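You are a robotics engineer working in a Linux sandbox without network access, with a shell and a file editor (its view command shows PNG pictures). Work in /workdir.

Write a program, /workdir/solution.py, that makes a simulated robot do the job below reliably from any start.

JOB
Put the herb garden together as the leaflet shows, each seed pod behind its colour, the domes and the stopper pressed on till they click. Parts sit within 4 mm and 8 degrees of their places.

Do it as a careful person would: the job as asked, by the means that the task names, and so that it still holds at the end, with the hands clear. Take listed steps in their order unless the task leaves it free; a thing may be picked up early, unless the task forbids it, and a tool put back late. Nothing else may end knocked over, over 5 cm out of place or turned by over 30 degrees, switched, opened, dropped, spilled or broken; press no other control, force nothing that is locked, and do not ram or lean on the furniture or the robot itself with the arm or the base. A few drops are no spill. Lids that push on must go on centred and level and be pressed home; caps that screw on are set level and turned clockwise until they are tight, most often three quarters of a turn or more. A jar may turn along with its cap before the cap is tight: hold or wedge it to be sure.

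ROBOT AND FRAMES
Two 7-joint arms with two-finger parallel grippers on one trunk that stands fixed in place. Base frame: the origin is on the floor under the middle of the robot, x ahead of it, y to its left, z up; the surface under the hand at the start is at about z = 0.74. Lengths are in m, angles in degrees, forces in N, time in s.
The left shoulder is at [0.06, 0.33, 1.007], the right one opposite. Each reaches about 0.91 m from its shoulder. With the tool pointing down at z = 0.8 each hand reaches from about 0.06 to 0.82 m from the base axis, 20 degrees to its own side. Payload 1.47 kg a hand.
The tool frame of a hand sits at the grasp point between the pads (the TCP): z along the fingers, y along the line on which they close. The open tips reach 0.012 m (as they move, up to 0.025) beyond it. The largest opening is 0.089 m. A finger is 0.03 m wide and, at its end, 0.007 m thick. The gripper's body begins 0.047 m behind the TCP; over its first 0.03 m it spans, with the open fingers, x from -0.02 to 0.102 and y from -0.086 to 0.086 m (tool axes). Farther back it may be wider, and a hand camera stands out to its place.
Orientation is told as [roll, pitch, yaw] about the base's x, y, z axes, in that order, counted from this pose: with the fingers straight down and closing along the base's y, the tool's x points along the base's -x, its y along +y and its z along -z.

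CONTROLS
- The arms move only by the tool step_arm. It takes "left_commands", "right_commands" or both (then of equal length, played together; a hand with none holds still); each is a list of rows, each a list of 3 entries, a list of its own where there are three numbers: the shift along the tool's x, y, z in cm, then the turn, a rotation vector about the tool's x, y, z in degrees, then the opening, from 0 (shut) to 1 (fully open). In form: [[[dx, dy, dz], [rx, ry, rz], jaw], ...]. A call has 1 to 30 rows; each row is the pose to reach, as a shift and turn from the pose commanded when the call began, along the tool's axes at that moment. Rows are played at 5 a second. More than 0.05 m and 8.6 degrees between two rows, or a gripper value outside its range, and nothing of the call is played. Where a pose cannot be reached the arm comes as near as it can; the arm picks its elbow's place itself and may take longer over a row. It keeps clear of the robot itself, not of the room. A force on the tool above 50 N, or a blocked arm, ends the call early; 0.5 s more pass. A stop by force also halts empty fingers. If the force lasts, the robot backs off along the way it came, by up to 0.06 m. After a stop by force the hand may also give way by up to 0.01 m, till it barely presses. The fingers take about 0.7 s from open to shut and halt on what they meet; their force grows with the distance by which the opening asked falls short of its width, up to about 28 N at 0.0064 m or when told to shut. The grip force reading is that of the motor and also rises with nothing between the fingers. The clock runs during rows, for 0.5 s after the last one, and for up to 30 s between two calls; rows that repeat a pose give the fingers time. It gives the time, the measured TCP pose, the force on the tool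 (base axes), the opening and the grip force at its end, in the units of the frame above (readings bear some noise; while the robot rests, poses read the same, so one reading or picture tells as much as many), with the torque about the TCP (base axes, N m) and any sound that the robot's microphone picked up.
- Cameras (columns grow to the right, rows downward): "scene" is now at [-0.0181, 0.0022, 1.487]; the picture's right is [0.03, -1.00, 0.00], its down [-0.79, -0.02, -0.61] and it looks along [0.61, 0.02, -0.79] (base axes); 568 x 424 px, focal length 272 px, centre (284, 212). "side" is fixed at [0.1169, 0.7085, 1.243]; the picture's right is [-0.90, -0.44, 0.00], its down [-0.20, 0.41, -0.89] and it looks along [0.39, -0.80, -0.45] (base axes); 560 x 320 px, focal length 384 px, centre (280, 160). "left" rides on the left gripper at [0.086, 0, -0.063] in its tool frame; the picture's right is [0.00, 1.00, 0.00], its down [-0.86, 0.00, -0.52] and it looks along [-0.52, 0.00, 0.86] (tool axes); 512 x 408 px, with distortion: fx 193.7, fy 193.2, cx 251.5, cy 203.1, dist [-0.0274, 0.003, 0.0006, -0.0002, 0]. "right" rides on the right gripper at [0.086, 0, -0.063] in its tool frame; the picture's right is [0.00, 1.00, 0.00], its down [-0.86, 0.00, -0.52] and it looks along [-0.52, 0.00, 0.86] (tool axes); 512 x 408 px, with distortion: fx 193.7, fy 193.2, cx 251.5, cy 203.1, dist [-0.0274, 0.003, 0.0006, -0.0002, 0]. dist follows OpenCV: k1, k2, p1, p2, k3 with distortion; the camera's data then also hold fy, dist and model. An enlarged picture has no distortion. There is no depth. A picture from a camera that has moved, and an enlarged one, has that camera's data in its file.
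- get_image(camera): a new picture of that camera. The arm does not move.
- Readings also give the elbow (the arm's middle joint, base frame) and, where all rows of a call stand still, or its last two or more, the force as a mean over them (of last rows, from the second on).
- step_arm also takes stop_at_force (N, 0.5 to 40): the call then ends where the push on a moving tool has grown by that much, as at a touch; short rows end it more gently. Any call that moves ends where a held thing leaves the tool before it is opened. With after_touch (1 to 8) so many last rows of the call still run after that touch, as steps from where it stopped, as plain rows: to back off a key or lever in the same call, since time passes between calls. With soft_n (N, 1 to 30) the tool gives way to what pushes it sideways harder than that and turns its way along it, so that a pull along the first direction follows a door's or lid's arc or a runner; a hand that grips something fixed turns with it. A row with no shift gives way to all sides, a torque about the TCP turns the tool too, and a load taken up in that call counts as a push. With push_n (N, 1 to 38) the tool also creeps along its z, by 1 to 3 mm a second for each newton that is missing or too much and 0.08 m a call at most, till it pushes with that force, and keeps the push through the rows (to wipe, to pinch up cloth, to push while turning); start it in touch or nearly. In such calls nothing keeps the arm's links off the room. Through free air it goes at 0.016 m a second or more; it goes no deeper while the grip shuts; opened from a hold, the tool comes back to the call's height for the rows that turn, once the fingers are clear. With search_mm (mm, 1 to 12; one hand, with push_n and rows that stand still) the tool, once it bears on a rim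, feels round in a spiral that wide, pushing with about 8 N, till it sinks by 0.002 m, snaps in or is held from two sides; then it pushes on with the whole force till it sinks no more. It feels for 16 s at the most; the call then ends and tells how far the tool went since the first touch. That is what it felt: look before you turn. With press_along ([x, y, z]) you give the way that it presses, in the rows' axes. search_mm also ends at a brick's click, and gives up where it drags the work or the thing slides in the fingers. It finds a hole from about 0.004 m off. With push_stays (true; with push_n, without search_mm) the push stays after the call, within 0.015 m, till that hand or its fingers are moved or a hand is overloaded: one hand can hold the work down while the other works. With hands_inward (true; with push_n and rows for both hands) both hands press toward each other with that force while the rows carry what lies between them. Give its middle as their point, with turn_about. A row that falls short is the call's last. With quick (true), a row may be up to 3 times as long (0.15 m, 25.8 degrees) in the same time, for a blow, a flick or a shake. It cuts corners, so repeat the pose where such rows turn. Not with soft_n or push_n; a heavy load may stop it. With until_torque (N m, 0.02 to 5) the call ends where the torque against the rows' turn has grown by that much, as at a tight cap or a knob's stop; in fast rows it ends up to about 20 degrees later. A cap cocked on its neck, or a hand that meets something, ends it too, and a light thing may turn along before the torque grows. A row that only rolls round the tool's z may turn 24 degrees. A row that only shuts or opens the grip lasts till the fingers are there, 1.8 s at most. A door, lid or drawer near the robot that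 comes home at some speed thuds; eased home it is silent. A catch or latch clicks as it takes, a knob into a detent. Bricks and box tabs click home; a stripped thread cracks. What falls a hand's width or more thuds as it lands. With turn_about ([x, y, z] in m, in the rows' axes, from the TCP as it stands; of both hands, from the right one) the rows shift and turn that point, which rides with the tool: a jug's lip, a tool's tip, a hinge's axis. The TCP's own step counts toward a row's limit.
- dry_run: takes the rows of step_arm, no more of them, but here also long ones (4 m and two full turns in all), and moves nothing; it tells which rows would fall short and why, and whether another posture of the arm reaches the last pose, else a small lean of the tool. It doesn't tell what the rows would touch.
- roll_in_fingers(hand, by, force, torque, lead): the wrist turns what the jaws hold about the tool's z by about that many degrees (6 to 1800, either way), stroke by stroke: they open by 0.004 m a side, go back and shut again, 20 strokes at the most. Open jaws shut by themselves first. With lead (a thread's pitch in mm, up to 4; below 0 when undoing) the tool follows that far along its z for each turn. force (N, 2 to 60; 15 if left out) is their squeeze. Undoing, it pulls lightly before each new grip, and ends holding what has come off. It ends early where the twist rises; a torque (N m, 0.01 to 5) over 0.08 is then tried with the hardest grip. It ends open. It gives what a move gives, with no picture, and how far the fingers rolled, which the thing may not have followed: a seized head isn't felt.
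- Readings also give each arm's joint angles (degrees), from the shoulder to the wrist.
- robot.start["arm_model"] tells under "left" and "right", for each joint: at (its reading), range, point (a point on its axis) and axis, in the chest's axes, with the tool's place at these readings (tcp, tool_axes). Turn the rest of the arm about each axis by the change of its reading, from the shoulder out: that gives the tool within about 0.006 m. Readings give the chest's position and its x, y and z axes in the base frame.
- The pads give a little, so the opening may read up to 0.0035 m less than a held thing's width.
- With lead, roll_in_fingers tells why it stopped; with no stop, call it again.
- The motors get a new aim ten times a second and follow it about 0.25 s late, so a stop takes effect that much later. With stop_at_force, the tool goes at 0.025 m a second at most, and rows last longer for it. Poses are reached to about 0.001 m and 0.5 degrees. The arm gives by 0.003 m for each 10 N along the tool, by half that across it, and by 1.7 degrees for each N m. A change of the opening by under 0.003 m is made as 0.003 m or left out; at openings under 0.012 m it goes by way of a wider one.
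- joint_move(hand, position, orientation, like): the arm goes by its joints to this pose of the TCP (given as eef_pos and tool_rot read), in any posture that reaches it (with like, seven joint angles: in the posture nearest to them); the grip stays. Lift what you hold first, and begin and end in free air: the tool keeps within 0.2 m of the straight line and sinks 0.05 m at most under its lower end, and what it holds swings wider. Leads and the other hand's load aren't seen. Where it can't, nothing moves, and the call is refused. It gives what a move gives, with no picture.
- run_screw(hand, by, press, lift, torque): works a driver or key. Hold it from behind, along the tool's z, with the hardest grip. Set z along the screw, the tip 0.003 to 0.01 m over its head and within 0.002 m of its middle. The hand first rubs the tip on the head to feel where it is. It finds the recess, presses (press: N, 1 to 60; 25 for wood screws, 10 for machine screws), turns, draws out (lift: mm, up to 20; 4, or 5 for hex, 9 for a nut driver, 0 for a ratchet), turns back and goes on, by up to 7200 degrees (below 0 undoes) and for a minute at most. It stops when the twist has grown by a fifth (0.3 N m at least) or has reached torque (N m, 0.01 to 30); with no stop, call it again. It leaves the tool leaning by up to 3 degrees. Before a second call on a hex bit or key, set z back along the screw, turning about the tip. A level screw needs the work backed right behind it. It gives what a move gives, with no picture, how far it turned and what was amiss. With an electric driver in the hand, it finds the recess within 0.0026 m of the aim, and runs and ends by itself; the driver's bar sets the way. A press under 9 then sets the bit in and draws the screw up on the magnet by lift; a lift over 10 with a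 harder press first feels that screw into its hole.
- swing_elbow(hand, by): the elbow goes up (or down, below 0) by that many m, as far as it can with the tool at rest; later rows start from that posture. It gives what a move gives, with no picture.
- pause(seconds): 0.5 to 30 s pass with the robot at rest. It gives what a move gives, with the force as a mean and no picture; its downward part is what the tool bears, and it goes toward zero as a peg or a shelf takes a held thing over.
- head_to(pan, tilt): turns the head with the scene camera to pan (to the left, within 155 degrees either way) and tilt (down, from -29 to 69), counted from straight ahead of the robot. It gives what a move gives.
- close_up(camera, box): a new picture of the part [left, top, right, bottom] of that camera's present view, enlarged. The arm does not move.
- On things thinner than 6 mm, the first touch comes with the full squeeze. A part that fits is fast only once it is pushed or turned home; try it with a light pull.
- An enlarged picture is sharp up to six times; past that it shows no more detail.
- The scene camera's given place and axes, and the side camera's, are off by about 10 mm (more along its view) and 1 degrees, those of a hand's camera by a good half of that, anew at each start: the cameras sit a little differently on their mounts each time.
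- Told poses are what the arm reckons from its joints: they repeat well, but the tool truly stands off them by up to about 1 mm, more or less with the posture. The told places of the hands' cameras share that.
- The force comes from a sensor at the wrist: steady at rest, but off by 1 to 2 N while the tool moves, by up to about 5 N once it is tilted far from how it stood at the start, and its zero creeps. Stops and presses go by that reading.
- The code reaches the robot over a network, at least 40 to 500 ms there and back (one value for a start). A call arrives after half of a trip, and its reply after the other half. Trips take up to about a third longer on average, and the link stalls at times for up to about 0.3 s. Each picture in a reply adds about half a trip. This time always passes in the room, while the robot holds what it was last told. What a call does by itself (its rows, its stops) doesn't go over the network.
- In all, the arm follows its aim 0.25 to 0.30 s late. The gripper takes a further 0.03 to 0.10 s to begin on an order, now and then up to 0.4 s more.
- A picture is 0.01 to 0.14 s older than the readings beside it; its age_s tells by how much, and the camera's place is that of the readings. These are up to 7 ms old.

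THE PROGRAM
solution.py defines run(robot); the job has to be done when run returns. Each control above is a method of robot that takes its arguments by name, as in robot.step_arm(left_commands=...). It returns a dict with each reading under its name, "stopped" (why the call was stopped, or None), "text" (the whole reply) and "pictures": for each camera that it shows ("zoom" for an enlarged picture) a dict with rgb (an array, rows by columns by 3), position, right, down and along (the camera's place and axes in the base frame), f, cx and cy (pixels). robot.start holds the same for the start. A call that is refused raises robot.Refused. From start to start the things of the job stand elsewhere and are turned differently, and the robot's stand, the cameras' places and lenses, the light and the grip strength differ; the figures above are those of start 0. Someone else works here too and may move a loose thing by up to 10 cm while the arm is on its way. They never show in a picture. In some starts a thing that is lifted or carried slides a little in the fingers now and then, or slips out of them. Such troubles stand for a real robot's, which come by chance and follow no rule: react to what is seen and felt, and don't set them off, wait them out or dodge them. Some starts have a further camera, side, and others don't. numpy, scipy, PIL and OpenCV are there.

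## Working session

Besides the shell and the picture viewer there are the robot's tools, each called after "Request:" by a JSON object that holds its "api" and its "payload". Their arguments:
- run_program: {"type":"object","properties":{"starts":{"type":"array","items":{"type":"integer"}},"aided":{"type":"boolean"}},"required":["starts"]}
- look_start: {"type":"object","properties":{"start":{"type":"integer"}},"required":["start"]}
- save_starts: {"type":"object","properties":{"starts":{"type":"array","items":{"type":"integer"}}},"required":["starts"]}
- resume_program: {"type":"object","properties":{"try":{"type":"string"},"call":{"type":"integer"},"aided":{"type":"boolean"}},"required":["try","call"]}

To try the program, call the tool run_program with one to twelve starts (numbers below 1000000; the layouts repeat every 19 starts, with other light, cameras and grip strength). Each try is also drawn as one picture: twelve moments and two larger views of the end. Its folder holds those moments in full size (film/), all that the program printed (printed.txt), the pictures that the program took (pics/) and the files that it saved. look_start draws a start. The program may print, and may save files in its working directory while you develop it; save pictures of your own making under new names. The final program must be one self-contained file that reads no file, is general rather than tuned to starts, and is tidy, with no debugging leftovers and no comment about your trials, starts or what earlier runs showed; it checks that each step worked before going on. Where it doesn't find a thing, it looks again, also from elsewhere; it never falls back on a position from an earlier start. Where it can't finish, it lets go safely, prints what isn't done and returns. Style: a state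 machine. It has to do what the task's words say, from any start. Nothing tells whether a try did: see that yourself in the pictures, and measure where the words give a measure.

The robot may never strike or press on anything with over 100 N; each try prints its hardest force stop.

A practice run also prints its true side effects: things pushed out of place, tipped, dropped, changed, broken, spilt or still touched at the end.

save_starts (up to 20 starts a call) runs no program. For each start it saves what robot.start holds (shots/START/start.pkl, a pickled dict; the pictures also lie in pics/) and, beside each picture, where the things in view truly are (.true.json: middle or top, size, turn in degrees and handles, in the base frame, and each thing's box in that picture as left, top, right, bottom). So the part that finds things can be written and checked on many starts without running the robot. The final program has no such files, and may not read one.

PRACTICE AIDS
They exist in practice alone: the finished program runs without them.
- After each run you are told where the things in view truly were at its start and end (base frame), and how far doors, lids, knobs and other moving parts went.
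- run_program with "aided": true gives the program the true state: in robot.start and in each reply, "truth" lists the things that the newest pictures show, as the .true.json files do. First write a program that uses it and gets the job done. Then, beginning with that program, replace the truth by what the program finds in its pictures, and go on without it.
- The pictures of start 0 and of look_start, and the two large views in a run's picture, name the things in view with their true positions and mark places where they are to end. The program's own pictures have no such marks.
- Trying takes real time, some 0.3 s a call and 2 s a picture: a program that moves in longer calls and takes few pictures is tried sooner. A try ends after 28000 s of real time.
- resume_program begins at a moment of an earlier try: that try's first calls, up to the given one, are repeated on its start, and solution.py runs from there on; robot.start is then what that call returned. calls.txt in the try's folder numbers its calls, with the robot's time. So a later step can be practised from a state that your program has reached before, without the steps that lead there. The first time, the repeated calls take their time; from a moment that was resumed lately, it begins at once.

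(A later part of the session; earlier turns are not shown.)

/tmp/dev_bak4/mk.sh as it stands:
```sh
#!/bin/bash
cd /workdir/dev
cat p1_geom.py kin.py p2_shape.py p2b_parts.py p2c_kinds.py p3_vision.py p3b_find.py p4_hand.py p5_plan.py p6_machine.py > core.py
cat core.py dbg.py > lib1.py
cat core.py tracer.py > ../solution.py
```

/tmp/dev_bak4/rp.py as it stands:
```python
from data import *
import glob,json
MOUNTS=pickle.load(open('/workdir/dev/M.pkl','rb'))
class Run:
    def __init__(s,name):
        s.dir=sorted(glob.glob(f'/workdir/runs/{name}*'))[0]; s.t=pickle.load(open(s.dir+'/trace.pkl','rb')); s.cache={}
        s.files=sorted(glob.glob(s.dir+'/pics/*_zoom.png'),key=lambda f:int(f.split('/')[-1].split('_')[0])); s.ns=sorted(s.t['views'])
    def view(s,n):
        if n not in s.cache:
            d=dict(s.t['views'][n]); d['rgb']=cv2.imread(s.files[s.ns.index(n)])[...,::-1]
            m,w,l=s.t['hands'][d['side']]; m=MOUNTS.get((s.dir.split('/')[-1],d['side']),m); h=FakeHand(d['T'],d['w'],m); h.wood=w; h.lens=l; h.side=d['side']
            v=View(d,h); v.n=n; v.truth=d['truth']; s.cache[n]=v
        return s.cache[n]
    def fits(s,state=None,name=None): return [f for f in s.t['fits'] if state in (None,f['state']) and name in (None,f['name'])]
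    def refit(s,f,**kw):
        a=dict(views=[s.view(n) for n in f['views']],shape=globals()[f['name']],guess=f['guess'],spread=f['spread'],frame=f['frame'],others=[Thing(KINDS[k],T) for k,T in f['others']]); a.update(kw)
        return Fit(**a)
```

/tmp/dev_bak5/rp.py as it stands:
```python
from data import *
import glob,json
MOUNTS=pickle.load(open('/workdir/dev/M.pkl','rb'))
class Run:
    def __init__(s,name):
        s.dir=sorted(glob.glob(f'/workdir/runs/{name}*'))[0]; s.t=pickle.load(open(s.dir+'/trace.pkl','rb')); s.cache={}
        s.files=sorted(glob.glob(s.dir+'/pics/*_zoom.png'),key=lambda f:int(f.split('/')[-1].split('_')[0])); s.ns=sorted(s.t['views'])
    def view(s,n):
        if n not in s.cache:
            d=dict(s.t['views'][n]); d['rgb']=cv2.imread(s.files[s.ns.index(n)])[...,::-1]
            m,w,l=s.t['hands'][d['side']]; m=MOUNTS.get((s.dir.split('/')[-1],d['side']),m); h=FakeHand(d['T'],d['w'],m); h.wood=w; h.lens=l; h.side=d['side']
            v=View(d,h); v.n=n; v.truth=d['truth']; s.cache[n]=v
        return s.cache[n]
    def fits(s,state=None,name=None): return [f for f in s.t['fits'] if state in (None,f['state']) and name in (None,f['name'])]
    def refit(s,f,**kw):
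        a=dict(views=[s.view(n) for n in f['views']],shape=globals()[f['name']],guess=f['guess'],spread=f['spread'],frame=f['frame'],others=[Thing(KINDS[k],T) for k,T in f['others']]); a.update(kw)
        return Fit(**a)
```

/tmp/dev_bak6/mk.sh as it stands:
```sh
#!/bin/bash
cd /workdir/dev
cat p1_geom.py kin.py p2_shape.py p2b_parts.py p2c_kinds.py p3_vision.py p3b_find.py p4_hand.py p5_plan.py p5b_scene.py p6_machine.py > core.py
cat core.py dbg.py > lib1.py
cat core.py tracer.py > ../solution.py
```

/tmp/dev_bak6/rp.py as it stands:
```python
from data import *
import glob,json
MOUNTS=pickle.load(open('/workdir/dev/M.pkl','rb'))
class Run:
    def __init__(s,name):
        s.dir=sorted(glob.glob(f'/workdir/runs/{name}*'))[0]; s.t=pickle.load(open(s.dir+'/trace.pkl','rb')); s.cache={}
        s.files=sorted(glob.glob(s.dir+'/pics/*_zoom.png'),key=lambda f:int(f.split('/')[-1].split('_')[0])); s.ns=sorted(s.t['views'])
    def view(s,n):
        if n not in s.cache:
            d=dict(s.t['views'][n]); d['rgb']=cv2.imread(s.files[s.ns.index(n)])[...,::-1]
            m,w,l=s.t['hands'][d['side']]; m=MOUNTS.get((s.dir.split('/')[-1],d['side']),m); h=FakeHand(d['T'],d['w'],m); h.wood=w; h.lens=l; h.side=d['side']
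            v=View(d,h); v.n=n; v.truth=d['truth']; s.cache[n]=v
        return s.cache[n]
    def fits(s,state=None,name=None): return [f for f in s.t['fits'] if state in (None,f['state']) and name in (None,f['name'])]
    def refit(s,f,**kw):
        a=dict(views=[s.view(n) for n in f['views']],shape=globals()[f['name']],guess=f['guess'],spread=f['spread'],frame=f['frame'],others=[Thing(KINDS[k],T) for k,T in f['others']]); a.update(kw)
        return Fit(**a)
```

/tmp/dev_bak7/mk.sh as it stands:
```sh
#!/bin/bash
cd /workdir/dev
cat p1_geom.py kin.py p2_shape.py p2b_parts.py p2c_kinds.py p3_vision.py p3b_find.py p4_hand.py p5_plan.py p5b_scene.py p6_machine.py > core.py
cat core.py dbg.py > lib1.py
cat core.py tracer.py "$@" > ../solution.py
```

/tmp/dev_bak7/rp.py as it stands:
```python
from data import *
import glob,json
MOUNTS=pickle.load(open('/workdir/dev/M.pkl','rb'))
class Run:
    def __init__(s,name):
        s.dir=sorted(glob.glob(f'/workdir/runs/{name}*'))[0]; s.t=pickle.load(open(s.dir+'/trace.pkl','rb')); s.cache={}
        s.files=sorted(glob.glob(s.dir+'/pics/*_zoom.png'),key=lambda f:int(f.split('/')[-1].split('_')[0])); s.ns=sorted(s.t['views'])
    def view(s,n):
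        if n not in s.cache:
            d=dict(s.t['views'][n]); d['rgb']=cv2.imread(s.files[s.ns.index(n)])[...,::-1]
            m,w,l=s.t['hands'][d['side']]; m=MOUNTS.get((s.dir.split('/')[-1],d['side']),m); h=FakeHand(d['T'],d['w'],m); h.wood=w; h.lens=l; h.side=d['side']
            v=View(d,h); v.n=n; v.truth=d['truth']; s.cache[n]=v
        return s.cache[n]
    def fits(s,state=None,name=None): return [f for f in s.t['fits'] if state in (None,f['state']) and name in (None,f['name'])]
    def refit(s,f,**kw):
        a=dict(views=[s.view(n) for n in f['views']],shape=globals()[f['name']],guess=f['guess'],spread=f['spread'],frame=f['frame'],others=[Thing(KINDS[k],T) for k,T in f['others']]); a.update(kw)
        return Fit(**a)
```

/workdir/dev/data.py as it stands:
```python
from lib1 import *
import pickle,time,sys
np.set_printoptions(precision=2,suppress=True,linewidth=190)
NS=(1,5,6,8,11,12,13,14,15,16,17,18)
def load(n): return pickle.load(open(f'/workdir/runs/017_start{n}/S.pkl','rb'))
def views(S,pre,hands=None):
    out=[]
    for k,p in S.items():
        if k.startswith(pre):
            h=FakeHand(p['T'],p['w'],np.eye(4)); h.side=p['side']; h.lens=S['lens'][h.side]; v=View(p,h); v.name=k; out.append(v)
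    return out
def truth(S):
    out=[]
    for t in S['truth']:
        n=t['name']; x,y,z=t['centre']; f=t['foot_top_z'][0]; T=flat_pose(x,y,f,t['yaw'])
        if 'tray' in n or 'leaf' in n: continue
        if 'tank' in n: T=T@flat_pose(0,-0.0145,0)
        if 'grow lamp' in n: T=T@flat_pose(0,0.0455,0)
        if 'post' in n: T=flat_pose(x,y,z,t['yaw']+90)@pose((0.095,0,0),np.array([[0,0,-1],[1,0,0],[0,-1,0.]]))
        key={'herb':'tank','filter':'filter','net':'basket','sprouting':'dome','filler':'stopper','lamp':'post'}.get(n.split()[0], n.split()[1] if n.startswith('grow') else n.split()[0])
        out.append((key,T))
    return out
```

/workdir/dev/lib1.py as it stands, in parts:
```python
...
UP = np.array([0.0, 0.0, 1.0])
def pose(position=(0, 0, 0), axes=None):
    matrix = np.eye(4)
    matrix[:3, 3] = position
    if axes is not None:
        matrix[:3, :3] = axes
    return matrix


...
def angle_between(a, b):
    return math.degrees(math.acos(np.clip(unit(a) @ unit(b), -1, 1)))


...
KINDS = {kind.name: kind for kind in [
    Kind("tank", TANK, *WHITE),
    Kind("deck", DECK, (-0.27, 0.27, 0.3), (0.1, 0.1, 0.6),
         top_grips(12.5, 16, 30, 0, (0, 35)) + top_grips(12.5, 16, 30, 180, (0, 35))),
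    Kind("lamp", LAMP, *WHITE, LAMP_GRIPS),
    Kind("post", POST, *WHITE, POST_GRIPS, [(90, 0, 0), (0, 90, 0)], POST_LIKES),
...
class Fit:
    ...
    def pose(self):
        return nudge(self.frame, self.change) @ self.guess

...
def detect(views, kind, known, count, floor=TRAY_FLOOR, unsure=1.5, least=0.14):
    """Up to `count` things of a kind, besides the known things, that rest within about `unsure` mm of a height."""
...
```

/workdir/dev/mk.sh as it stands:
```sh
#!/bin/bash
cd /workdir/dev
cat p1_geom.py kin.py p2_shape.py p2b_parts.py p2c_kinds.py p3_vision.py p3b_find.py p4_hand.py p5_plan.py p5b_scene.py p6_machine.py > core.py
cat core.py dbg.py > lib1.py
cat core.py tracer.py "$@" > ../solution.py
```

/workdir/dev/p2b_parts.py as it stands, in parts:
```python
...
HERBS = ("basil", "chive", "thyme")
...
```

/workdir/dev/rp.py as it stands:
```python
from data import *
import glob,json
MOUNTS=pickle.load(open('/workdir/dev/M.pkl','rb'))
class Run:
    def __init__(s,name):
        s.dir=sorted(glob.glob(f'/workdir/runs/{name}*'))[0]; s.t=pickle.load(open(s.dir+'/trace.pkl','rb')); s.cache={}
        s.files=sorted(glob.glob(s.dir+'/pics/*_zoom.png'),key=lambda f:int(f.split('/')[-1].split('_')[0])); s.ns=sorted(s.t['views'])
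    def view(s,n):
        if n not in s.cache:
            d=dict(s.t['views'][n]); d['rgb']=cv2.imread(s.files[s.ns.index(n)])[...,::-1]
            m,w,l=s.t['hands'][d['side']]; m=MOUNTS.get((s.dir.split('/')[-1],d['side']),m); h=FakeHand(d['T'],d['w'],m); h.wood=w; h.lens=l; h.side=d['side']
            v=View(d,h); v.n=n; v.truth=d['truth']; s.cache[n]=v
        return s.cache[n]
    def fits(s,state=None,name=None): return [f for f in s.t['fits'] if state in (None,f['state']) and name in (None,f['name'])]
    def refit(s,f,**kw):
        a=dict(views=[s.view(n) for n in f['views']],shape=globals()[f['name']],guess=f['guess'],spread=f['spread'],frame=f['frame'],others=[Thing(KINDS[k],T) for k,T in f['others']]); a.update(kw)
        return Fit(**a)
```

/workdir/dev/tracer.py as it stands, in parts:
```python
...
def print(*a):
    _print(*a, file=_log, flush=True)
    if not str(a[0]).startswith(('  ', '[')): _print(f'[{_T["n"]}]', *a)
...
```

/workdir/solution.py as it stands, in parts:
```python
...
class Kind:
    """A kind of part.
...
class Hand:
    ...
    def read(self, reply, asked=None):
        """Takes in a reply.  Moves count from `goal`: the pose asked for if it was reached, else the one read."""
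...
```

```bash
cd /workdir/dev; cat > t_pods.py <<'EOF'
from rp import *
for name in sys.argv[1:]:
    R=Run(name); ns=[n for n in R.ns if R.t['views'][n]['state']=='survey']
    groups=[]; 
    for n in ns:
        if groups and n-groups[-1][-1]<9: groups[-1].append(n)
        else: groups.append([n])
    for g in groups[:1] if '034_start2' not in name else groups:
        V=[R.view(n) for n in g]; out=[]
        for h in HERBS:
            r=detect(V,KINDS[h],[],1)
            out.append('%s t%.0f'%((r[0].middle*1000).round(),angle_between(r[0].pose[:3,2],UP)) if r else None)
        tr={x['name'].split()[0]:x for v in V for x in v.truth if 'seed pod' in x['name']}
        print(name,g[0],*out,'|',*[(tr[h]['centre'],tr[h]['tilt']) for h in HERBS if h in tr])
EOF
python t_pods.py 034_start2 034_start3 034_start4 034_start5 029_start14 029_start20 029_start27 029_start30 029_start34 029_start36 029_start40 029_start32
```

```text
034_start2 50 [ 410. -255.  773.] t0 [ 410. -130.  773.] t0 [ 410. -192.  774.] t0 | ([0.409, -0.255, 0.772], 0) ([0.41, -0.13, 0.772], 0) ([0.41, -0.192, 0.772], 0)
034_start2 123 [ 409. -255.  773.] t0 [ 410. -130.  773.] t0 [ 410. -192.  774.] t0 | ([0.409, -0.255, 0.772], 0) ([0.41, -0.13, 0.772], 0) ([0.41, -0.192, 0.772], 0)
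034_start2 153 [ 410. -255.  773.] t0 [ 410. -130.  774.] t0 [ 410. -192.  774.] t0 | ([0.409, -0.255, 0.772], 0) ([0.41, -0.13, 0.772], 0) ([0.41, -0.192, 0.772], 0)
034_start2 264 None [499. -56. 756.] t90 [ 410. -192.  773.] t0 | ([0.612, 0.105, 0.814], 0) ([0.499, -0.055, 0.754], 85) ([0.41, -0.192, 0.772], 0)
034_start2 319 None [500. -56. 756.] t90 [ 410. -192.  774.] t0 | ([0.612, 0.105, 0.814], 0) ([0.499, -0.055, 0.754], 85) ([0.41, -0.192, 0.772], 0)
034_start3 53 [ 418. -249.  773.] t0 [ 400. -126.  773.] t0 [ 409. -187.  774.] t0 | ([0.418, -0.25, 0.772], 0) ([0.4, -0.126, 0.772], 0) ([0.409, -0.188, 0.772], 0)
034_start4 52 [ 434. -293.  772.] t0 [ 433. -168.  773.] t0 [ 434. -230.  773.] t0 | ([0.434, -0.293, 0.772], 0) ([0.433, -0.168, 0.772], 0) ([0.433, -0.23, 0.772], 0)
034_start5 50 [ 410. -305.  772.] t0 [ 410. -181.  774.] t0 [ 410. -242.  772.] t0 | ([0.41, -0.305, 0.772], 0) ([0.41, -0.18, 0.772], 0) ([0.41, -0.242, 0.772], 0)
029_start14 54 [ 491. -283.  771.] t0 [ 499. -158.  773.] t0 [ 495. -220.  773.] t0 | ([0.491, -0.283, 0.772], 0) ([0.499, -0.158, 0.772], 0) ([0.495, -0.22, 0.772], 0)
029_start20 50 [ 412. -224.  773.] t0 [ 401. -100.  773.] t0 [ 406. -162.  774.] t0 | ([0.411, -0.224, 0.772], 0) ([0.4, -0.099, 0.772], 0) ([0.406, -0.161, 0.772], 0)
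029_start27 56 [ 412. -446.  773.] t0 [ 395. -323.  773.] t0 [ 403. -384.  773.] t0 | ([0.412, -0.446, 0.772], 0) ([0.395, -0.322, 0.772], 0) ([0.404, -0.383, 0.772], 0)
029_start30 54 [ 406. -307.  772.] t0 [ 405. -181.  773.] t0 [ 406. -244.  773.] t0 | ([0.406, -0.306, 0.772], 0) ([0.405, -0.181, 0.772], 0) ([0.405, -0.243, 0.772], 0)
029_start34 53 [ 470. -329.  773.] t0 [ 466. -204.  773.] t0 [ 468. -265.  773.] t0 | ([0.47, -0.329, 0.772], 0) ([0.466, -0.204, 0.772], 0) ([0.468, -0.266, 0.772], 0)
029_start36 51 [ 410. -255.  772.] t0 [ 410. -130.  773.] t0 [ 410. -192.  773.] t0 | ([0.41, -0.255, 0.772], 0) ([0.41, -0.13, 0.772], 0) ([0.41, -0.192, 0.772], 0)
029_start40 50 [ 408. -255.  773.] t0 [ 409. -130.  773.] t0 [ 409. -192.  773.] t0 | ([0.409, -0.255, 0.772], 0) ([0.41, -0.13, 0.772], 0) ([0.41, -0.192, 0.772], 0)
029_start32 55 [ 401. -402.  773.] t0 [ 397. -277.  773.] t0 [ 399. -339.  773.] t0 | ([0.401, -0.403, 0.772], 0) ([0.396, -0.278, 0.772], 0) ([0.398, -0.34, 0.772], 0)
```

```bash
cd /workdir/dev; ./mk.sh
python -c "import ast;ast.parse(open('/workdir/solution.py').read())"
```

```text
(no output)
```

Request:
{"api": "run_program", "payload": {"starts": [38,44,45,47,48,50,54,56], "aided": true}}

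```text
start 38: the program ran to its end; ended at 1805 s after 913 calls; force stops 0; side effects: none; picture: runs/035_start38/film.png
truly, at the start (base frame, m): herb garden tank middle [0.582, -0.07, 0.775], turned -90.0 degrees; filter cartridge middle [0.623, 0.33, 0.77], turned -87.0 degrees; grow deck middle [0.519, 0.191, 0.76], turned 3.0 degrees; net basket middle [0.396, 0.317, 0.766], turned -87.0 degrees; basil seed pod middle [0.388, -0.4, 0.772], turned -91.0 degrees; net basket middle [0.472, 0.321, 0.766], turned -87.0 degrees; chive seed pod middle [0.389, -0.275, 0.772], turned -91.0 degrees; net basket middle [0.548, 0.326, 0.766], turned -87.0 degrees; thyme seed pod middle [0.389, -0.337, 0.772], turned -91.0 degrees; lamp post middle [0.509, -0.483, 0.752], turned -91.0 degrees; grow lamp middle [0.54, -0.392, 0.761], turned 179.0 degrees; sprouting dome middle [0.633, -0.275, 0.761], turned -91.0 degrees; sprouting dome middle [0.556, -0.274, 0.761], turned -91.0 degrees; sprouting dome middle [0.466, -0.273, 0.761], turned -91.0 degrees; filler stopper middle [0.458, -0.429, 0.755], turned -91.0 degrees; brown parts tray middle [0.51, -0.371, 0.747], turned -91.0 degrees
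truly, at the end (base frame, m): herb garden tank middle [0.584, -0.068, 0.775], turned -89.0 degrees; filter cartridge middle [0.592, -0.031, 0.773], turned 106.0 degrees; grow deck middle [0.571, -0.069, 0.818], turned -89.0 degrees; net basket middle [0.562, -0.145, 0.804], turned -44.0 degrees; basil seed pod middle [0.558, 0.007, 0.814], turned -45.0 degrees; net basket middle [0.559, 0.006, 0.804], turned -118.0 degrees; chive seed pod middle [0.561, -0.07, 0.814], turned -75.0 degrees; net basket middle [0.56, -0.07, 0.804], turned -84.0 degrees; thyme seed pod middle [0.561, -0.145, 0.814], turned -57.0 degrees; lamp post middle [0.643, -0.067, 0.865], turned 91.0 degrees; grow lamp middle [0.597, -0.068, 0.948], turned -89.0 degrees; sprouting dome middle [0.56, -0.07, 0.834], turned -59.0 degrees; sprouting dome middle [0.562, -0.145, 0.834], turned -75.0 degrees; sprouting dome middle [0.559, 0.006, 0.834], turned -60.0 degrees; filler stopper middle [0.604, -0.181, 0.817], turned -60.0 degrees; brown parts tray middle [0.51, -0.371, 0.747], turned -91.0 degrees
[38] start: the right camera's pictures do not agree
[45] start: the right camera's pictures do not agree
[64] start: the right camera's pictures do not agree
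[403] refused joint_move it found no way there; nothing moved
[410] post: the part does not meet the rim of its place
[416] post: the part does not meet the rim of its place
[453] post: the fingers met something on their way down
[470] post: no hand can take the part to its place
[517] post: the fingers met something on their way down
[540] post: the fingers met something on their way down
[580] post: no hand can take the part to its place
[623] post: the fingers met something on their way down
[663] post: no hand can take the part to its place
[706] post: the fingers met something on their way down
[746] post: no hand can take the part to its place
[810] post: the part does not go in
[830] post: the part does not go in
[854] post: the part does not go in
[910] The herb garden is put together.

start 44: the program ran to its end; ended at 750 s after 427 calls; force stops 0; side effects: none; picture: runs/035_start44/film.png
truly, at the start (base frame, m): herb garden tank middle [0.546, -0.108, 0.775], turned -12.0 degrees; filter cartridge middle [0.634, 0.275, 0.77], turned -90.0 degrees; grow deck middle [0.521, 0.143, 0.76], turned 0.0 degrees; net basket middle [0.407, 0.276, 0.766], turned -90.0 degrees; basil seed pod middle [0.387, -0.413, 0.772], turned -88.0 degrees; net basket middle [0.483, 0.276, 0.766], turned -90.0 degrees; chive seed pod middle [0.383, -0.288, 0.772], turned -88.0 degrees; net basket middle [0.559, 0.275, 0.766], turned -90.0 degrees; thyme seed pod middle [0.385, -0.35, 0.772], turned -88.0 degrees; lamp post middle [0.511, -0.492, 0.752], turned -88.0 degrees; grow lamp middle [0.538, -0.4, 0.761], turned -178.0 degrees; sprouting dome middle [0.627, -0.278, 0.761], turned -88.0 degrees; sprouting dome middle [0.55, -0.28,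 0.761], turned -88.0 degrees; sprouting dome middle [0.46, -0.283, 0.761], turned -88.0 degrees; filler stopper middle [0.458, -0.439, 0.755], turned -88.0 degrees; brown parts tray middle [0.508, -0.38, 0.747], turned -88.0 degrees
truly, at the end (base frame, m): herb garden tank middle [0.552, -0.105, 0.775], turned -11.0 degrees; filter cartridge middle [0.518, -0.091, 0.774], turned -175.0 degrees; grow deck middle [0.549, -0.119, 0.818], turned -11.0 degrees; net basket middle [0.62, -0.143, 0.804], turned -131.0 degrees; basil seed pod middle [0.474, -0.115, 0.814], turned -30.0 degrees; net basket middle [0.474, -0.115, 0.804], turned -102.0 degrees; chive seed pod middle [0.547, -0.128, 0.814], turned -24.0 degrees; net basket middle [0.547, -0.128, 0.804], turned -131.0 degrees; thyme seed pod middle [0.619, -0.143, 0.814], turned -40.0 degrees; lamp post middle [0.563, -0.048, 0.865], turned -11.0 degrees; grow lamp middle [0.554, -0.093, 0.948], turned -11.0 degrees; sprouting dome middle [0.62, -0.143, 0.834], turned -84.0 degrees; sprouting dome middle [0.547, -0.128, 0.834], turned -69.0 degrees; sprouting dome middle [0.474, -0.115, 0.834], turned -69.0 degrees; filler stopper middle [0.665, -0.109, 0.817], turned -100.0 degrees; brown parts tray middle [0.508, -0.38, 0.747], turned -88.0 degrees
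[31] start: the right camera's pictures do not agree
[37] start: the right camera's pictures do not agree
[425] The herb garden is put together.

start 45: the program ran to its end; ended at 648 s after 422 calls; force stops 0; side effects: none; picture: runs/035_start45/film.png
truly, at the start (base frame, m): herb garden tank middle [0.593, 0.018, 0.775], turned 178.0 degrees; filter cartridge middle [0.686, 0.397, 0.77], turned -96.0 degrees; grow deck middle [0.562, 0.276, 0.76], turned -6.0 degrees; net basket middle [0.461, 0.42, 0.766], turned -96.0 degrees; basil seed pod middle [0.441, -0.308, 0.772], turned -90.0 degrees; net basket middle [0.536, 0.412, 0.766], turned -96.0 degrees; chive seed pod middle [0.441, -0.183, 0.772], turned -90.0 degrees; net basket middle [0.612, 0.404, 0.766], turned -96.0 degrees; thyme seed pod middle [0.441, -0.245, 0.772], turned -90.0 degrees; lamp post middle [0.564, -0.389, 0.752], turned -90.0 degrees; grow lamp middle [0.593, -0.298, 0.761], turned -180.0 degrees; sprouting dome middle [0.685, -0.178, 0.761], turned -90.0 degrees; sprouting dome middle [0.608, -0.179, 0.761], turned -90.0 degrees; sprouting dome middle [0.518, -0.179, 0.761], turned -90.0 degrees; filler stopper middle [0.512, -0.335, 0.755], turned -90.0 degrees; brown parts tray middle [0.563, -0.277, 0.747], turned -90.0 degrees
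truly, at the end (base frame, m): herb garden tank middle [0.599, 0.018, 0.775], turned 177.0 degrees; filter cartridge middle [0.638, 0.007, 0.774], turned -128.0 degrees; grow deck middle [0.599, 0.032, 0.818], turned 177.0 degrees; net basket middle [0.6, 0.041, 0.804], turned -160.0 degrees; basil seed pod middle [0.674, 0.037, 0.814], turned -47.0 degrees; net basket middle [0.524, 0.046, 0.804], turned -144.0 degrees; chive seed pod middle [0.599, 0.04, 0.814], turned -77.0 degrees; net basket middle [0.674, 0.037, 0.804], turned -131.0 degrees; thyme seed pod middle [0.524, 0.046, 0.814], turned -63.0 degrees; lamp post middle [0.596, -0.04, 0.865], turned 177.0 degrees; grow lamp middle [0.599, 0.006, 0.95], turned 177.0 degrees; sprouting dome middle [0.6, 0.041, 0.834], turned -47.0 degrees; sprouting dome middle [0.524, 0.046, 0.834], turned -62.0 degrees; sprouting dome middle [0.674, 0.037, 0.834], turned -63.0 degrees; filler stopper middle [0.486, 0.007, 0.817], turned -107.0 degrees; brown parts tray middle [0.567, 0.331, 0.747], turned -96.0 degrees
[373] refused joint_move it found no way there; nothing moved
[373] refused joint_move it found no way there; nothing moved
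[418] The herb garden is put together.

start 47: the program ran to its end; ended at 876 s after 442 calls; force stops 0; side effects: none; picture: runs/035_start47/film.png
truly, at the start (base frame, m): herb garden tank middle [0.549, 0.069, 0.775], turned -16.0 degrees; filter cartridge middle [0.702, 0.443, 0.77], turned -90.0 degrees; grow deck middle [0.589, 0.311, 0.76], turned 0.0 degrees; net basket middle [0.475, 0.445, 0.766], turned -90.0 degrees; basil seed pod middle [0.467, -0.292, 0.772], turned -89.0 degrees; net basket middle [0.551, 0.444, 0.766], turned -90.0 degrees; chive seed pod middle [0.464, -0.167, 0.772], turned -89.0 degrees; net basket middle [0.627, 0.444, 0.766], turned -90.0 degrees; thyme seed pod middle [0.465, -0.229, 0.772], turned -89.0 degrees; lamp post middle [0.59, -0.372, 0.752], turned -89.0 degrees; grow lamp middle [0.618, -0.28, 0.761], turned -179.0 degrees; sprouting dome middle [0.708, -0.16, 0.761], turned -89.0 degrees; sprouting dome middle [0.631, -0.161, 0.761], turned -89.0 degrees; sprouting dome middle [0.558, -0.163, 0.761], turned -72.0 degrees; filler stopper middle [0.537, -0.319, 0.755], turned -89.0 degrees; brown parts tray middle [0.588, -0.26, 0.747], turned -89.0 degrees
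truly, at the end (base frame, m): herb garden tank middle [0.557, 0.073, 0.775], turned -14.0 degrees; filter cartridge middle [0.525, 0.09, 0.774], turned -119.0 degrees; grow deck middle [0.553, 0.06, 0.818], turned -14.0 degrees; net basket middle [0.478, 0.069, 0.804], turned -103.0 degrees; basil seed pod middle [0.478, 0.069, 0.814], turned -28.0 degrees; net basket middle [0.551, 0.051, 0.804], turned -180.0 degrees; chive seed pod middle [0.55, 0.052, 0.814], turned -86.0 degrees; net basket middle [0.624, 0.033, 0.804], turned -120.0 degrees; thyme seed pod middle [0.623, 0.034, 0.814], turned -57.0 degrees; lamp post middle [0.572, 0.13, 0.865], turned 166.0 degrees; grow lamp middle [0.561, 0.085, 0.948], turned -14.0 degrees; sprouting dome middle [0.624, 0.033, 0.834], turned -73.0 degrees; sprouting dome middle [0.478, 0.069, 0.834], turned -59.0 degrees; sprouting dome middle [0.551, 0.051, 0.834], turned -42.0 degrees; filler stopper middle [0.67, 0.063, 0.817], turned 31.0 degrees; brown parts tray middle [0.589, 0.366, 0.747], turned -90.0 degrees
[369] refused joint_move it found no way there; nothing moved
[369] refused joint_move it found no way there; nothing moved
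[369] refused joint_move it found no way there; nothing moved
[396] lamp: the part is not where it was
[437] The herb garden is put together.

start 48: the program ran to its end; ended at 1154 s after 656 calls; force stops 0; side effects: none; picture: runs/035_start48/film.png
truly, at the start (base frame, m): herb garden tank middle [0.524, -0.078, 0.775], turned 10.0 degrees; filter cartridge middle [0.642, 0.295, 0.77], turned -93.0 degrees; grow deck middle [0.523, 0.168, 0.76], turned -3.0 degrees; net basket middle [0.415, 0.307, 0.766], turned -93.0 degrees; basil seed pod middle [0.398, -0.417, 0.772], turned -89.0 degrees; net basket middle [0.491, 0.303, 0.766], turned -93.0 degrees; chive seed pod middle [0.395, -0.292, 0.772], turned -89.0 degrees; net basket middle [0.567, 0.299, 0.766], turned -93.0 degrees; thyme seed pod middle [0.396, -0.354, 0.772], turned -89.0 degrees; lamp post middle [0.522, -0.497, 0.752], turned -89.0 degrees; grow lamp middle [0.55, -0.405, 0.761], turned -179.0 degrees; sprouting dome middle [0.655, -0.301, 0.761], turned -3.0 degrees; sprouting dome middle [0.562, -0.286, 0.761], turned -89.0 degrees; sprouting dome middle [0.472, -0.288, 0.761], turned -89.0 degrees; filler stopper middle [0.468, -0.444, 0.755], turned -89.0 degrees; brown parts tray middle [0.519, -0.385, 0.747], turned -89.0 degrees
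truly, at the end (base frame, m): herb garden tank middle [0.524, -0.03, 0.775], turned 9.0 degrees; filter cartridge middle [0.486, -0.028, 0.773], turned -144.0 degrees; grow deck middle [0.526, -0.044, 0.818], turned 9.0 degrees; net basket middle [0.602, -0.041, 0.804], turned 145.0 degrees; basil seed pod middle [0.453, -0.064, 0.814], turned -87.0 degrees; net basket middle [0.527, -0.053, 0.804], turned -150.0 degrees; chive seed pod middle [0.526, -0.053, 0.814], turned -67.0 degrees; net basket middle [0.453, -0.065, 0.804], turned -161.0 degrees; thyme seed pod middle [0.602, -0.041, 0.814], turned -73.0 degrees; lamp post middle [0.515, 0.028, 0.865], turned -171.0 degrees; grow lamp middle [0.523, -0.018, 0.948], turned 9.0 degrees; sprouting dome middle [0.602, -0.041, 0.834], turned 25.0 degrees; sprouting dome middle [0.453, -0.065, 0.834], turned -67.0 degrees; sprouting dome middle [0.527, -0.053, 0.834], turned -71.0 degrees; filler stopper middle [0.631, 0.005, 0.817], turned -83.0 degrees; brown parts tray middle [0.519, -0.385, 0.747], turned -89.0 degrees
[38] start: the right camera's pictures do not agree
[49] start: the right camera's pictures do not agree
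[135] call 135 step_arm heard None stopped stopped in row 5 (left hand): the held thing left the tool; the commanded pose is now the measured one
[135] deck: the part slipped out of the fingers
[461] post: the part does not go in
[485] post: the part is not in its place
[527] post: the tank is not where it was
[530] post: the tank is not where it was
[531] refused joint_move it found no way there; nothing moved
[602] post: the part does not go in
[653] The herb garden is put together.

start 50: the program ran to its end; ended at 688 s after 408 calls; force stops 0; side effects: none; picture: runs/035_start50/film.png
truly, at the start (base frame, m): herb garden tank middle [0.522, 0.006, 0.775], turned 9.0 degrees; filter cartridge middle [0.634, 0.384, 0.77], turned -87.0 degrees; grow deck middle [0.528, 0.246, 0.76], turned 3.0 degrees; net basket middle [0.407, 0.373, 0.766], turned -87.0 degrees; basil seed pod middle [0.384, -0.291, 0.772], turned -90.0 degrees; net basket middle [0.483, 0.377, 0.766], turned -87.0 degrees; chive seed pod middle [0.384, -0.166, 0.772], turned -90.0 degrees; net basket middle [0.559, 0.38, 0.766], turned -87.0 degrees; thyme seed pod middle [0.384, -0.228, 0.772], turned -90.0 degrees; lamp post middle [0.506, -0.373, 0.752], turned -90.0 degrees; grow lamp middle [0.536, -0.282, 0.761], turned 180.0 degrees; sprouting dome middle [0.628, -0.164, 0.761], turned -90.0 degrees; sprouting dome middle [0.551, -0.163, 0.761], turned -90.0 degrees; sprouting dome middle [0.461, -0.163, 0.761], turned -90.0 degrees; filler stopper middle [0.454, -0.319, 0.755], turned -90.0 degrees; brown parts tray middle [0.506, -0.261, 0.747], turned -90.0 degrees
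truly, at the end (base frame, m): herb garden tank middle [0.529, 0.008, 0.775], turned 10.0 degrees; filter cartridge middle [0.491, 0.009, 0.773], turned -153.0 degrees; grow deck middle [0.531, -0.006, 0.818], turned 10.0 degrees; net basket middle [0.605, -0.004, 0.804], turned -125.0 degrees; basil seed pod middle [0.458, -0.029, 0.814], turned -66.0 degrees; net basket middle [0.458, -0.029, 0.804], turned -171.0 degrees; chive seed pod middle [0.533, -0.016, 0.814], turned -66.0 degrees; net basket middle [0.532, -0.016, 0.804], turned -123.0 degrees; thyme seed pod middle [0.605, -0.005, 0.814], turned -65.0 degrees; lamp post middle [0.519, 0.065, 0.865], turned -170.0 degrees; grow lamp middle [0.527, 0.02, 0.949], turned 10.0 degrees; sprouting dome middle [0.532, -0.016, 0.834], turned -35.0 degrees; sprouting dome middle [0.605, -0.004, 0.834], turned -81.0 degrees; sprouting dome middle [0.458, -0.029, 0.834], turned -81.0 degrees; filler stopper middle [0.636, 0.043, 0.817], turned -111.0 degrees; brown parts tray middle [0.526, 0.301, 0.747], turned -87.0 degrees
[406] The herb garden is put together.

start 54: the program ran to its end; ended at 891 s after 439 calls; force stops 0; side effects: none; picture: runs/035_start54/film.png
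truly, at the start (base frame, m): herb garden tank middle [0.531, 0.058, 0.775], turned -174.0 degrees; filter cartridge middle [0.635, 0.401, 0.77], turned -88.0 degrees; grow deck middle [0.529, 0.264, 0.76], turned 2.0 degrees; net basket middle [0.409, 0.393, 0.766], turned -88.0 degrees; basil seed pod middle [0.385, -0.299, 0.772], turned -92.0 degrees; net basket middle [0.485, 0.396, 0.766], turned -88.0 degrees; chive seed pod middle [0.389, -0.174, 0.772], turned -92.0 degrees; net basket middle [0.561, 0.398, 0.766], turned -88.0 degrees; thyme seed pod middle [0.387, -0.236, 0.772], turned -92.0 degrees; lamp post middle [0.504, -0.386, 0.752], turned -92.0 degrees; grow lamp middle [0.537, -0.295, 0.761], turned 178.0 degrees; sprouting dome middle [0.633, -0.18, 0.761], turned -92.0 degrees; sprouting dome middle [0.556, -0.177, 0.761], turned -92.0 degrees; sprouting dome middle [0.466, -0.174, 0.761], turned -92.0 degrees; filler stopper middle [0.454, -0.33, 0.755], turned -92.0 degrees; brown parts tray middle [0.526, 0.319, 0.747], turned -88.0 degrees
truly, at the end (base frame, m): herb garden tank middle [0.539, 0.058, 0.775], turned -175.0 degrees; filter cartridge middle [0.578, 0.053, 0.773], turned -23.0 degrees; grow deck middle [0.537, 0.071, 0.818], turned -175.0 degrees; net basket middle [0.462, 0.074, 0.804], turned -131.0 degrees; basil seed pod middle [0.61, 0.087, 0.814], turned -102.0 degrees; net basket middle [0.611, 0.087, 0.804], turned -175.0 degrees; chive seed pod middle [0.536, 0.08, 0.814], turned -72.0 degrees; net basket middle [0.536, 0.08, 0.804], turned -131.0 degrees; thyme seed pod middle [0.462, 0.074, 0.814], turned -58.0 degrees; lamp post middle [0.544, 0.0, 0.865], turned -175.0 degrees; grow lamp middle [0.54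, 0.046, 0.948], turned -175.0 degrees; sprouting dome middle [0.462, 0.074, 0.834], turned -61.0 degrees; sprouting dome middle [0.536, 0.08, 0.834], turned -42.0 degrees; sprouting dome middle [0.611, 0.087, 0.834], turned -72.0 degrees; filler stopper middle [0.428, 0.031, 0.817], turned -103.0 degrees; brown parts tray middle [0.526, 0.319, 0.747], turned -88.0 degrees
[310] thyme dome: the part is not where it was
[389] refused joint_move it found no way there; nothing moved
[436] The herb garden is put together.

start 56: the program ran to its end; ended at 637 s after 417 calls; force stops 0; side effects: none; picture: runs/035_start56/film.png
truly, at the start (base frame, m): herb garden tank middle [0.52, 0.058, 0.775], turned -1.0 degrees; filter cartridge middle [0.649, 0.422, 0.77], turned -91.0 degrees; grow deck middle [0.535, 0.291, 0.76], turned -1.0 degrees; net basket middle [0.422, 0.425, 0.766], turned -91.0 degrees; basil seed pod middle [0.41, -0.255, 0.772], turned -90.0 degrees; net basket middle [0.498, 0.424, 0.766], turned -91.0 degrees; chive seed pod middle [0.41, -0.13, 0.772], turned -90.0 degrees; net basket middle [0.574, 0.423, 0.766], turned -91.0 degrees; thyme seed pod middle [0.41, -0.192, 0.772], turned -90.0 degrees; lamp post middle [0.532, -0.337, 0.752], turned -90.0 degrees; grow lamp middle [0.562, -0.246, 0.761], turned 180.0 degrees; sprouting dome middle [0.654, -0.127, 0.761], turned -90.0 degrees; sprouting dome middle [0.582, -0.114, 0.761], turned -45.0 degrees; sprouting dome middle [0.487, -0.127, 0.761], turned -90.0 degrees; filler stopper middle [0.48, -0.283, 0.755], turned -90.0 degrees; brown parts tray middle [0.536, 0.346, 0.747], turned -91.0 degrees
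truly, at the end (base frame, m): herb garden tank middle [0.524, 0.06, 0.775], turned 0.0 degrees; filter cartridge middle [0.488, 0.068, 0.774], turned -166.0 degrees; grow deck middle [0.523, 0.046, 0.818], turned 0.0 degrees; net basket middle [0.597, 0.036, 0.804], turned -134.0 degrees; basil seed pod middle [0.447, 0.036, 0.814], turned -60.0 degrees; net basket middle [0.447, 0.037, 0.804], turned -166.0 degrees; chive seed pod middle [0.522, 0.036, 0.814], turned -75.0 degrees; net basket middle [0.523, 0.037, 0.804], turned -135.0 degrees; thyme seed pod middle [0.597, 0.035, 0.814], turned -60.0 degrees; lamp post middle [0.524, 0.119, 0.865], turned -180.0 degrees; grow lamp middle [0.524, 0.072, 0.948], turned 0.0 degrees; sprouting dome middle [0.597, 0.036, 0.834], turned -75.0 degrees; sprouting dome middle [0.523, 0.037, 0.834], turned -16.0 degrees; sprouting dome middle [0.447, 0.037, 0.834], turned -75.0 degrees; filler stopper middle [0.635, 0.077, 0.817], turned -92.0 degrees; brown parts tray middle [0.536, 0.346, 0.747], turned -91.0 degrees
[415] The herb garden is put together.
```

```bash
cd /workdir/runs; for s in 38 44 48; do echo == $s; grep "calibrate\|mount\|start:" 035_start$s/log.txt | awk '/mount/{print; next} /start:/{print; next} {printf "%s:%s:%s ", $1,$3,$4}' | cut -c1-220; done
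```

```text
== 38
26:DECK:q0.85 26:DECK:q0.84 26:DECK:q0.86 26:DECK:q0.90 26:DECK:q0.91 26:DECK:q0.90 26:DECK:q0.87     mount [ 5.83 -0.3  -2.52] [-0.22  0.12 -0.44] gap 0.32
26:DECK:q0.85 26:DECK:q0.84 26:DECK:q0.86 26:DECK:q0.89 26:DECK:q0.91 26:DECK:q0.90 26:DECK:q0.86     mount [ 5.82 -0.3  -2.52] [-0.22  0.12 -0.44] gap 0.32
26:DECK:q0.85 26:DECK:q0.84 26:DECK:q0.86 26:DECK:q0.89 26:DECK:q0.91 26:DECK:q0.90 26:DECK:q0.86     mount [ 5.82 -0.28 -2.52] [-0.22  0.12 -0.43] gap 0.32
38:LAMP:q0.87 38:LAMP:q0.60 38:LAMP:q0.92     mount [ 4.18 -0.28 -7.01] [ 0.27 -0.61 -0.07] gap 0.48
38:LAMP:q0.87 38:LAMP:q0.60 38:LAMP:q0.91     mount [ 4.12 -0.41 -7.16] [ 0.25 -0.61 -0.07] gap 0.46
38:LAMP:q0.86 38:LAMP:q0.59 38:LAMP:q0.91     mount [ 4.11 -0.36 -7.13] [ 0.26 -0.61 -0.06] gap 0.43
start: the right camera's pictures do not agree
45:LAMP:q0.85 45:LAMP:q0.57     mount [ 1.45 -0.03 -9.25] [-0.05 -1.07 -0.11] gap 0.75
45:LAMP:q0.86 45:LAMP:q0.57     mount [ 0.09 -0.11 -9.31] [-0.03 -1.05 -0.09] gap 0.68
45:LAMP:q0.86 45:LAMP:q0.57     mount [-0.2  -0.05 -9.25] [ 0.   -1.04 -0.1 ] gap 0.65
start: the right camera's pictures do not agree
64:LAMP:q0.84 64:LAMP:q0.61 64:LAMP:q0.61 64:LAMP:q0.79 64:LAMP:q0.88 64:LAMP:q0.91     mount [ 2.48 -1.9  -7.12] [ 0.05 -0.38 -0.04] gap 0.62
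64:LAMP:q0.84 64:LAMP:q0.62 64:LAMP:q0.73 64:LAMP:q0.77 64:LAMP:q0.88 64:LAMP:q0.91     mount [ 2.87 -0.68 -6.2 ] [ 0.3  -0.49  0.14] gap 1.19
64:LAMP:q0.82 64:LAMP:q0.60 64:LAMP:q0.57 64:LAMP:q0.71 64:LAMP:q0.86 64:LAMP:q0.89     mount [ 2.89 -0.69 -6.14] [ 0.3  -0.49  0.14] gap 1.18
start: the right camera's pictures do not agree
96:LAMP:q0.87 96:LAMP:q0.61 96:LAMP:q0.60 96:LAMP:q0.81 96:LAMP:q0.83 96:LAMP:q0.87 96:LAMP:q0.92 96:LAMP:q0.91 96:LAMP:q0.92     mount [ 2.61 -2.36 -7.68] [-0.02 -0.41  0.01] gap 0.47
96:LAMP:q0.87 96:LAMP:q0.61 96:LAMP:q0.74 96:LAMP:q0.79 96:LAMP:q0.84 96:LAMP:q0.87 96:LAMP:q0.92 96:LAMP:q0.91 96:LAMP:q0.91     mount [ 2.95 -1.64 -7.29] [ 0.14 -0.51  0.13] gap 1.01
96:LAMP:q0.85 96:LAMP:q0.60 96:LAMP:q0.55 96:LAMP:q0.76 96:LAMP:q0.83 96:LAMP:q0.87 96:LAMP:q0.92 96:LAMP:q0.90 96:LAMP:q0.90     mount [ 2.6  -2.39 -7.69] [-0.03 -0.41  0.  ] gap 0.47
== 44
23:DECK:q0.81 23:DECK:q0.79 23:DECK:q0.81 23:DECK:q0.85 23:DECK:q0.86 23:DECK:q0.85 23:DECK:q0.84     mount [2.3  2.18 1.45] [ 0.48 -0.22 -0.11] gap 0.48
23:DECK:q0.80 23:DECK:q0.79 23:DECK:q0.81 23:DECK:q0.85 23:DECK:q0.86 23:DECK:q0.85 23:DECK:q0.83     mount [2.33 2.18 1.45] [ 0.48 -0.22 -0.12] gap 0.48
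23:DECK:q0.80 23:DECK:q0.79 23:DECK:q0.81 23:DECK:q0.85 23:DECK:q0.86 23:DECK:q0.85 23:DECK:q0.83     mount [2.33 2.15 1.46] [ 0.47 -0.22 -0.13] gap 0.48
31:LAMP:q0.88 31:LAMP:q0.62     mount [ 0.55 -1.35  2.69] [ 0.05 -0.36  0.27] gap 0.47
31:LAMP:q0.88 31:LAMP:q0.61     mount [ 0.21 -1.69  2.45] [-0.   -0.39  0.26] gap 0.48
31:LAMP:q0.88 31:LAMP:q0.61     mount [ 0.09 -1.73  2.49] [ 0.01 -0.39  0.26] gap 0.48
start: the right camera's pictures do not agree
37:LAMP:q0.85 37:LAMP:q0.61     mount [0.64 0.31 2.58] [ 0.05 -0.47  0.21] gap 0.52
37:LAMP:q0.86 37:LAMP:q0.61     mount [0.03 0.53 2.63] [ 0.02 -0.45  0.22] gap 0.55
37:LAMP:q0.85 37:LAMP:q0.61     mount [-0.07  0.53  2.6 ] [ 0.02 -0.46  0.22] gap 0.53
start: the right camera's pictures do not agree
64:LAMP:q0.87 64:LAMP:q0.61 64:LAMP:q0.59 64:LAMP:q0.78 64:LAMP:q0.82 64:LAMP:q0.85 64:LAMP:q0.90 64:LAMP:q0.80 64:LAMP:q0.91     mount [ 0.42 -1.91  3.79] [ 0.14 -0.27  0.28] gap 0.50
64:LAMP:q0.87 64:LAMP:q0.60 64:LAMP:q0.57 64:LAMP:q0.76 64:LAMP:q0.82 64:LAMP:q0.85 64:LAMP:q0.89 64:LAMP:q0.81 64:LAMP:q0.90     mount [ 0.4  -1.97  3.78] [ 0.13 -0.26  0.28] gap 0.50
64:LAMP:q0.87 64:LAMP:q0.60 64:LAMP:q0.56 64:LAMP:q0.75 64:LAMP:q0.81 64:LAMP:q0.85 64:LAMP:q0.89 64:LAMP:q0.81 64:LAMP:q0.90     mount [ 0.41 -1.99  3.75] [ 0.12 -0.27  0.28] gap 0.49
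== 48
25:DECK:q0.80 25:DECK:q0.77 25:DECK:q0.79 25:DECK:q0.86 25:DECK:q0.85 25:DECK:q0.84 25:DECK:q0.82     mount [ 5.6   3.47 -7.98] [0.05 0.15 0.04] gap 0.44
25:DECK:q0.79 25:DECK:q0.77 25:DECK:q0.79 25:DECK:q0.86 25:DECK:q0.85 25:DECK:q0.84 25:DECK:q0.82     mount [ 5.61  3.46 -8.  ] [0.05 0.15 0.04] gap 0.44
25:DECK:q0.78 25:DECK:q0.76 25:DECK:q0.79 25:DECK:q0.85 25:DECK:q0.85 25:DECK:q0.84 25:DECK:q0.82     mount [ 5.59  3.45 -8.  ] [0.05 0.16 0.04] gap 0.44
38:LAMP:q0.92 38:LAMP:q0.64 38:LAMP:q0.91     mount [ 3.7   0.71 -5.42] [-0.22 -0.46  0.5 ] gap 0.37
38:LAMP:q0.91 38:LAMP:q0.63 38:LAMP:q0.91     mount [ 3.91  1.03 -5.35] [-0.17 -0.48  0.47] gap 0.37
38:LAMP:q0.91 38:LAMP:q0.62 38:LAMP:q0.91     mount [ 4.02  0.84 -5.43] [-0.2  -0.5   0.46] gap 0.38
start: the right camera's pictures do not agree
49:LAMP:q0.87 49:LAMP:q0.63 49:LAMP:q0.92     mount [ 3.6   0.4  -5.16] [-0.25 -0.47  0.51] gap 0.39
49:LAMP:q0.88 49:LAMP:q0.62 49:LAMP:q0.92     mount [ 3.71  0.49 -5.16] [-0.24 -0.48  0.49] gap 0.40
49:LAMP:q0.87 49:LAMP:q0.61 49:LAMP:q0.91     mount [ 3.8   0.28 -5.23] [-0.27 -0.49  0.49] gap 0.39
start: the right camera's pictures do not agree
78:LAMP:q0.89 78:LAMP:q0.65 78:LAMP:q0.61 78:LAMP:q0.90 78:LAMP:q0.87 78:LAMP:q0.91 78:LAMP:q0.89 78:LAMP:q0.94 78:LAMP:q0.90     mount [ 2.11 -0.73 -5.56] [-0.42 -0.29  0.56] gap 0.43
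78:LAMP:q0.89 78:LAMP:q0.65 78:LAMP:q0.60 78:LAMP:q0.90 78:LAMP:q0.87 78:LAMP:q0.91 78:LAMP:q0.89 78:LAMP:q0.94 78:LAMP:q0.90     mount [ 2.12 -0.78 -5.58] [-0.43 -0.29  0.55] gap 0.43
78:LAMP:q0.87 78:LAMP:q0.65 78:LAMP:q0.60 78:LAMP:q0.88 78:LAMP:q0.87 78:LAMP:q0.91 78:LAMP:q0.89 78:LAMP:q0.94 78:LAMP:q0.90     mount [ 2.13 -0.76 -5.58] [-0.43 -0.3   0.54] gap 0.43
```

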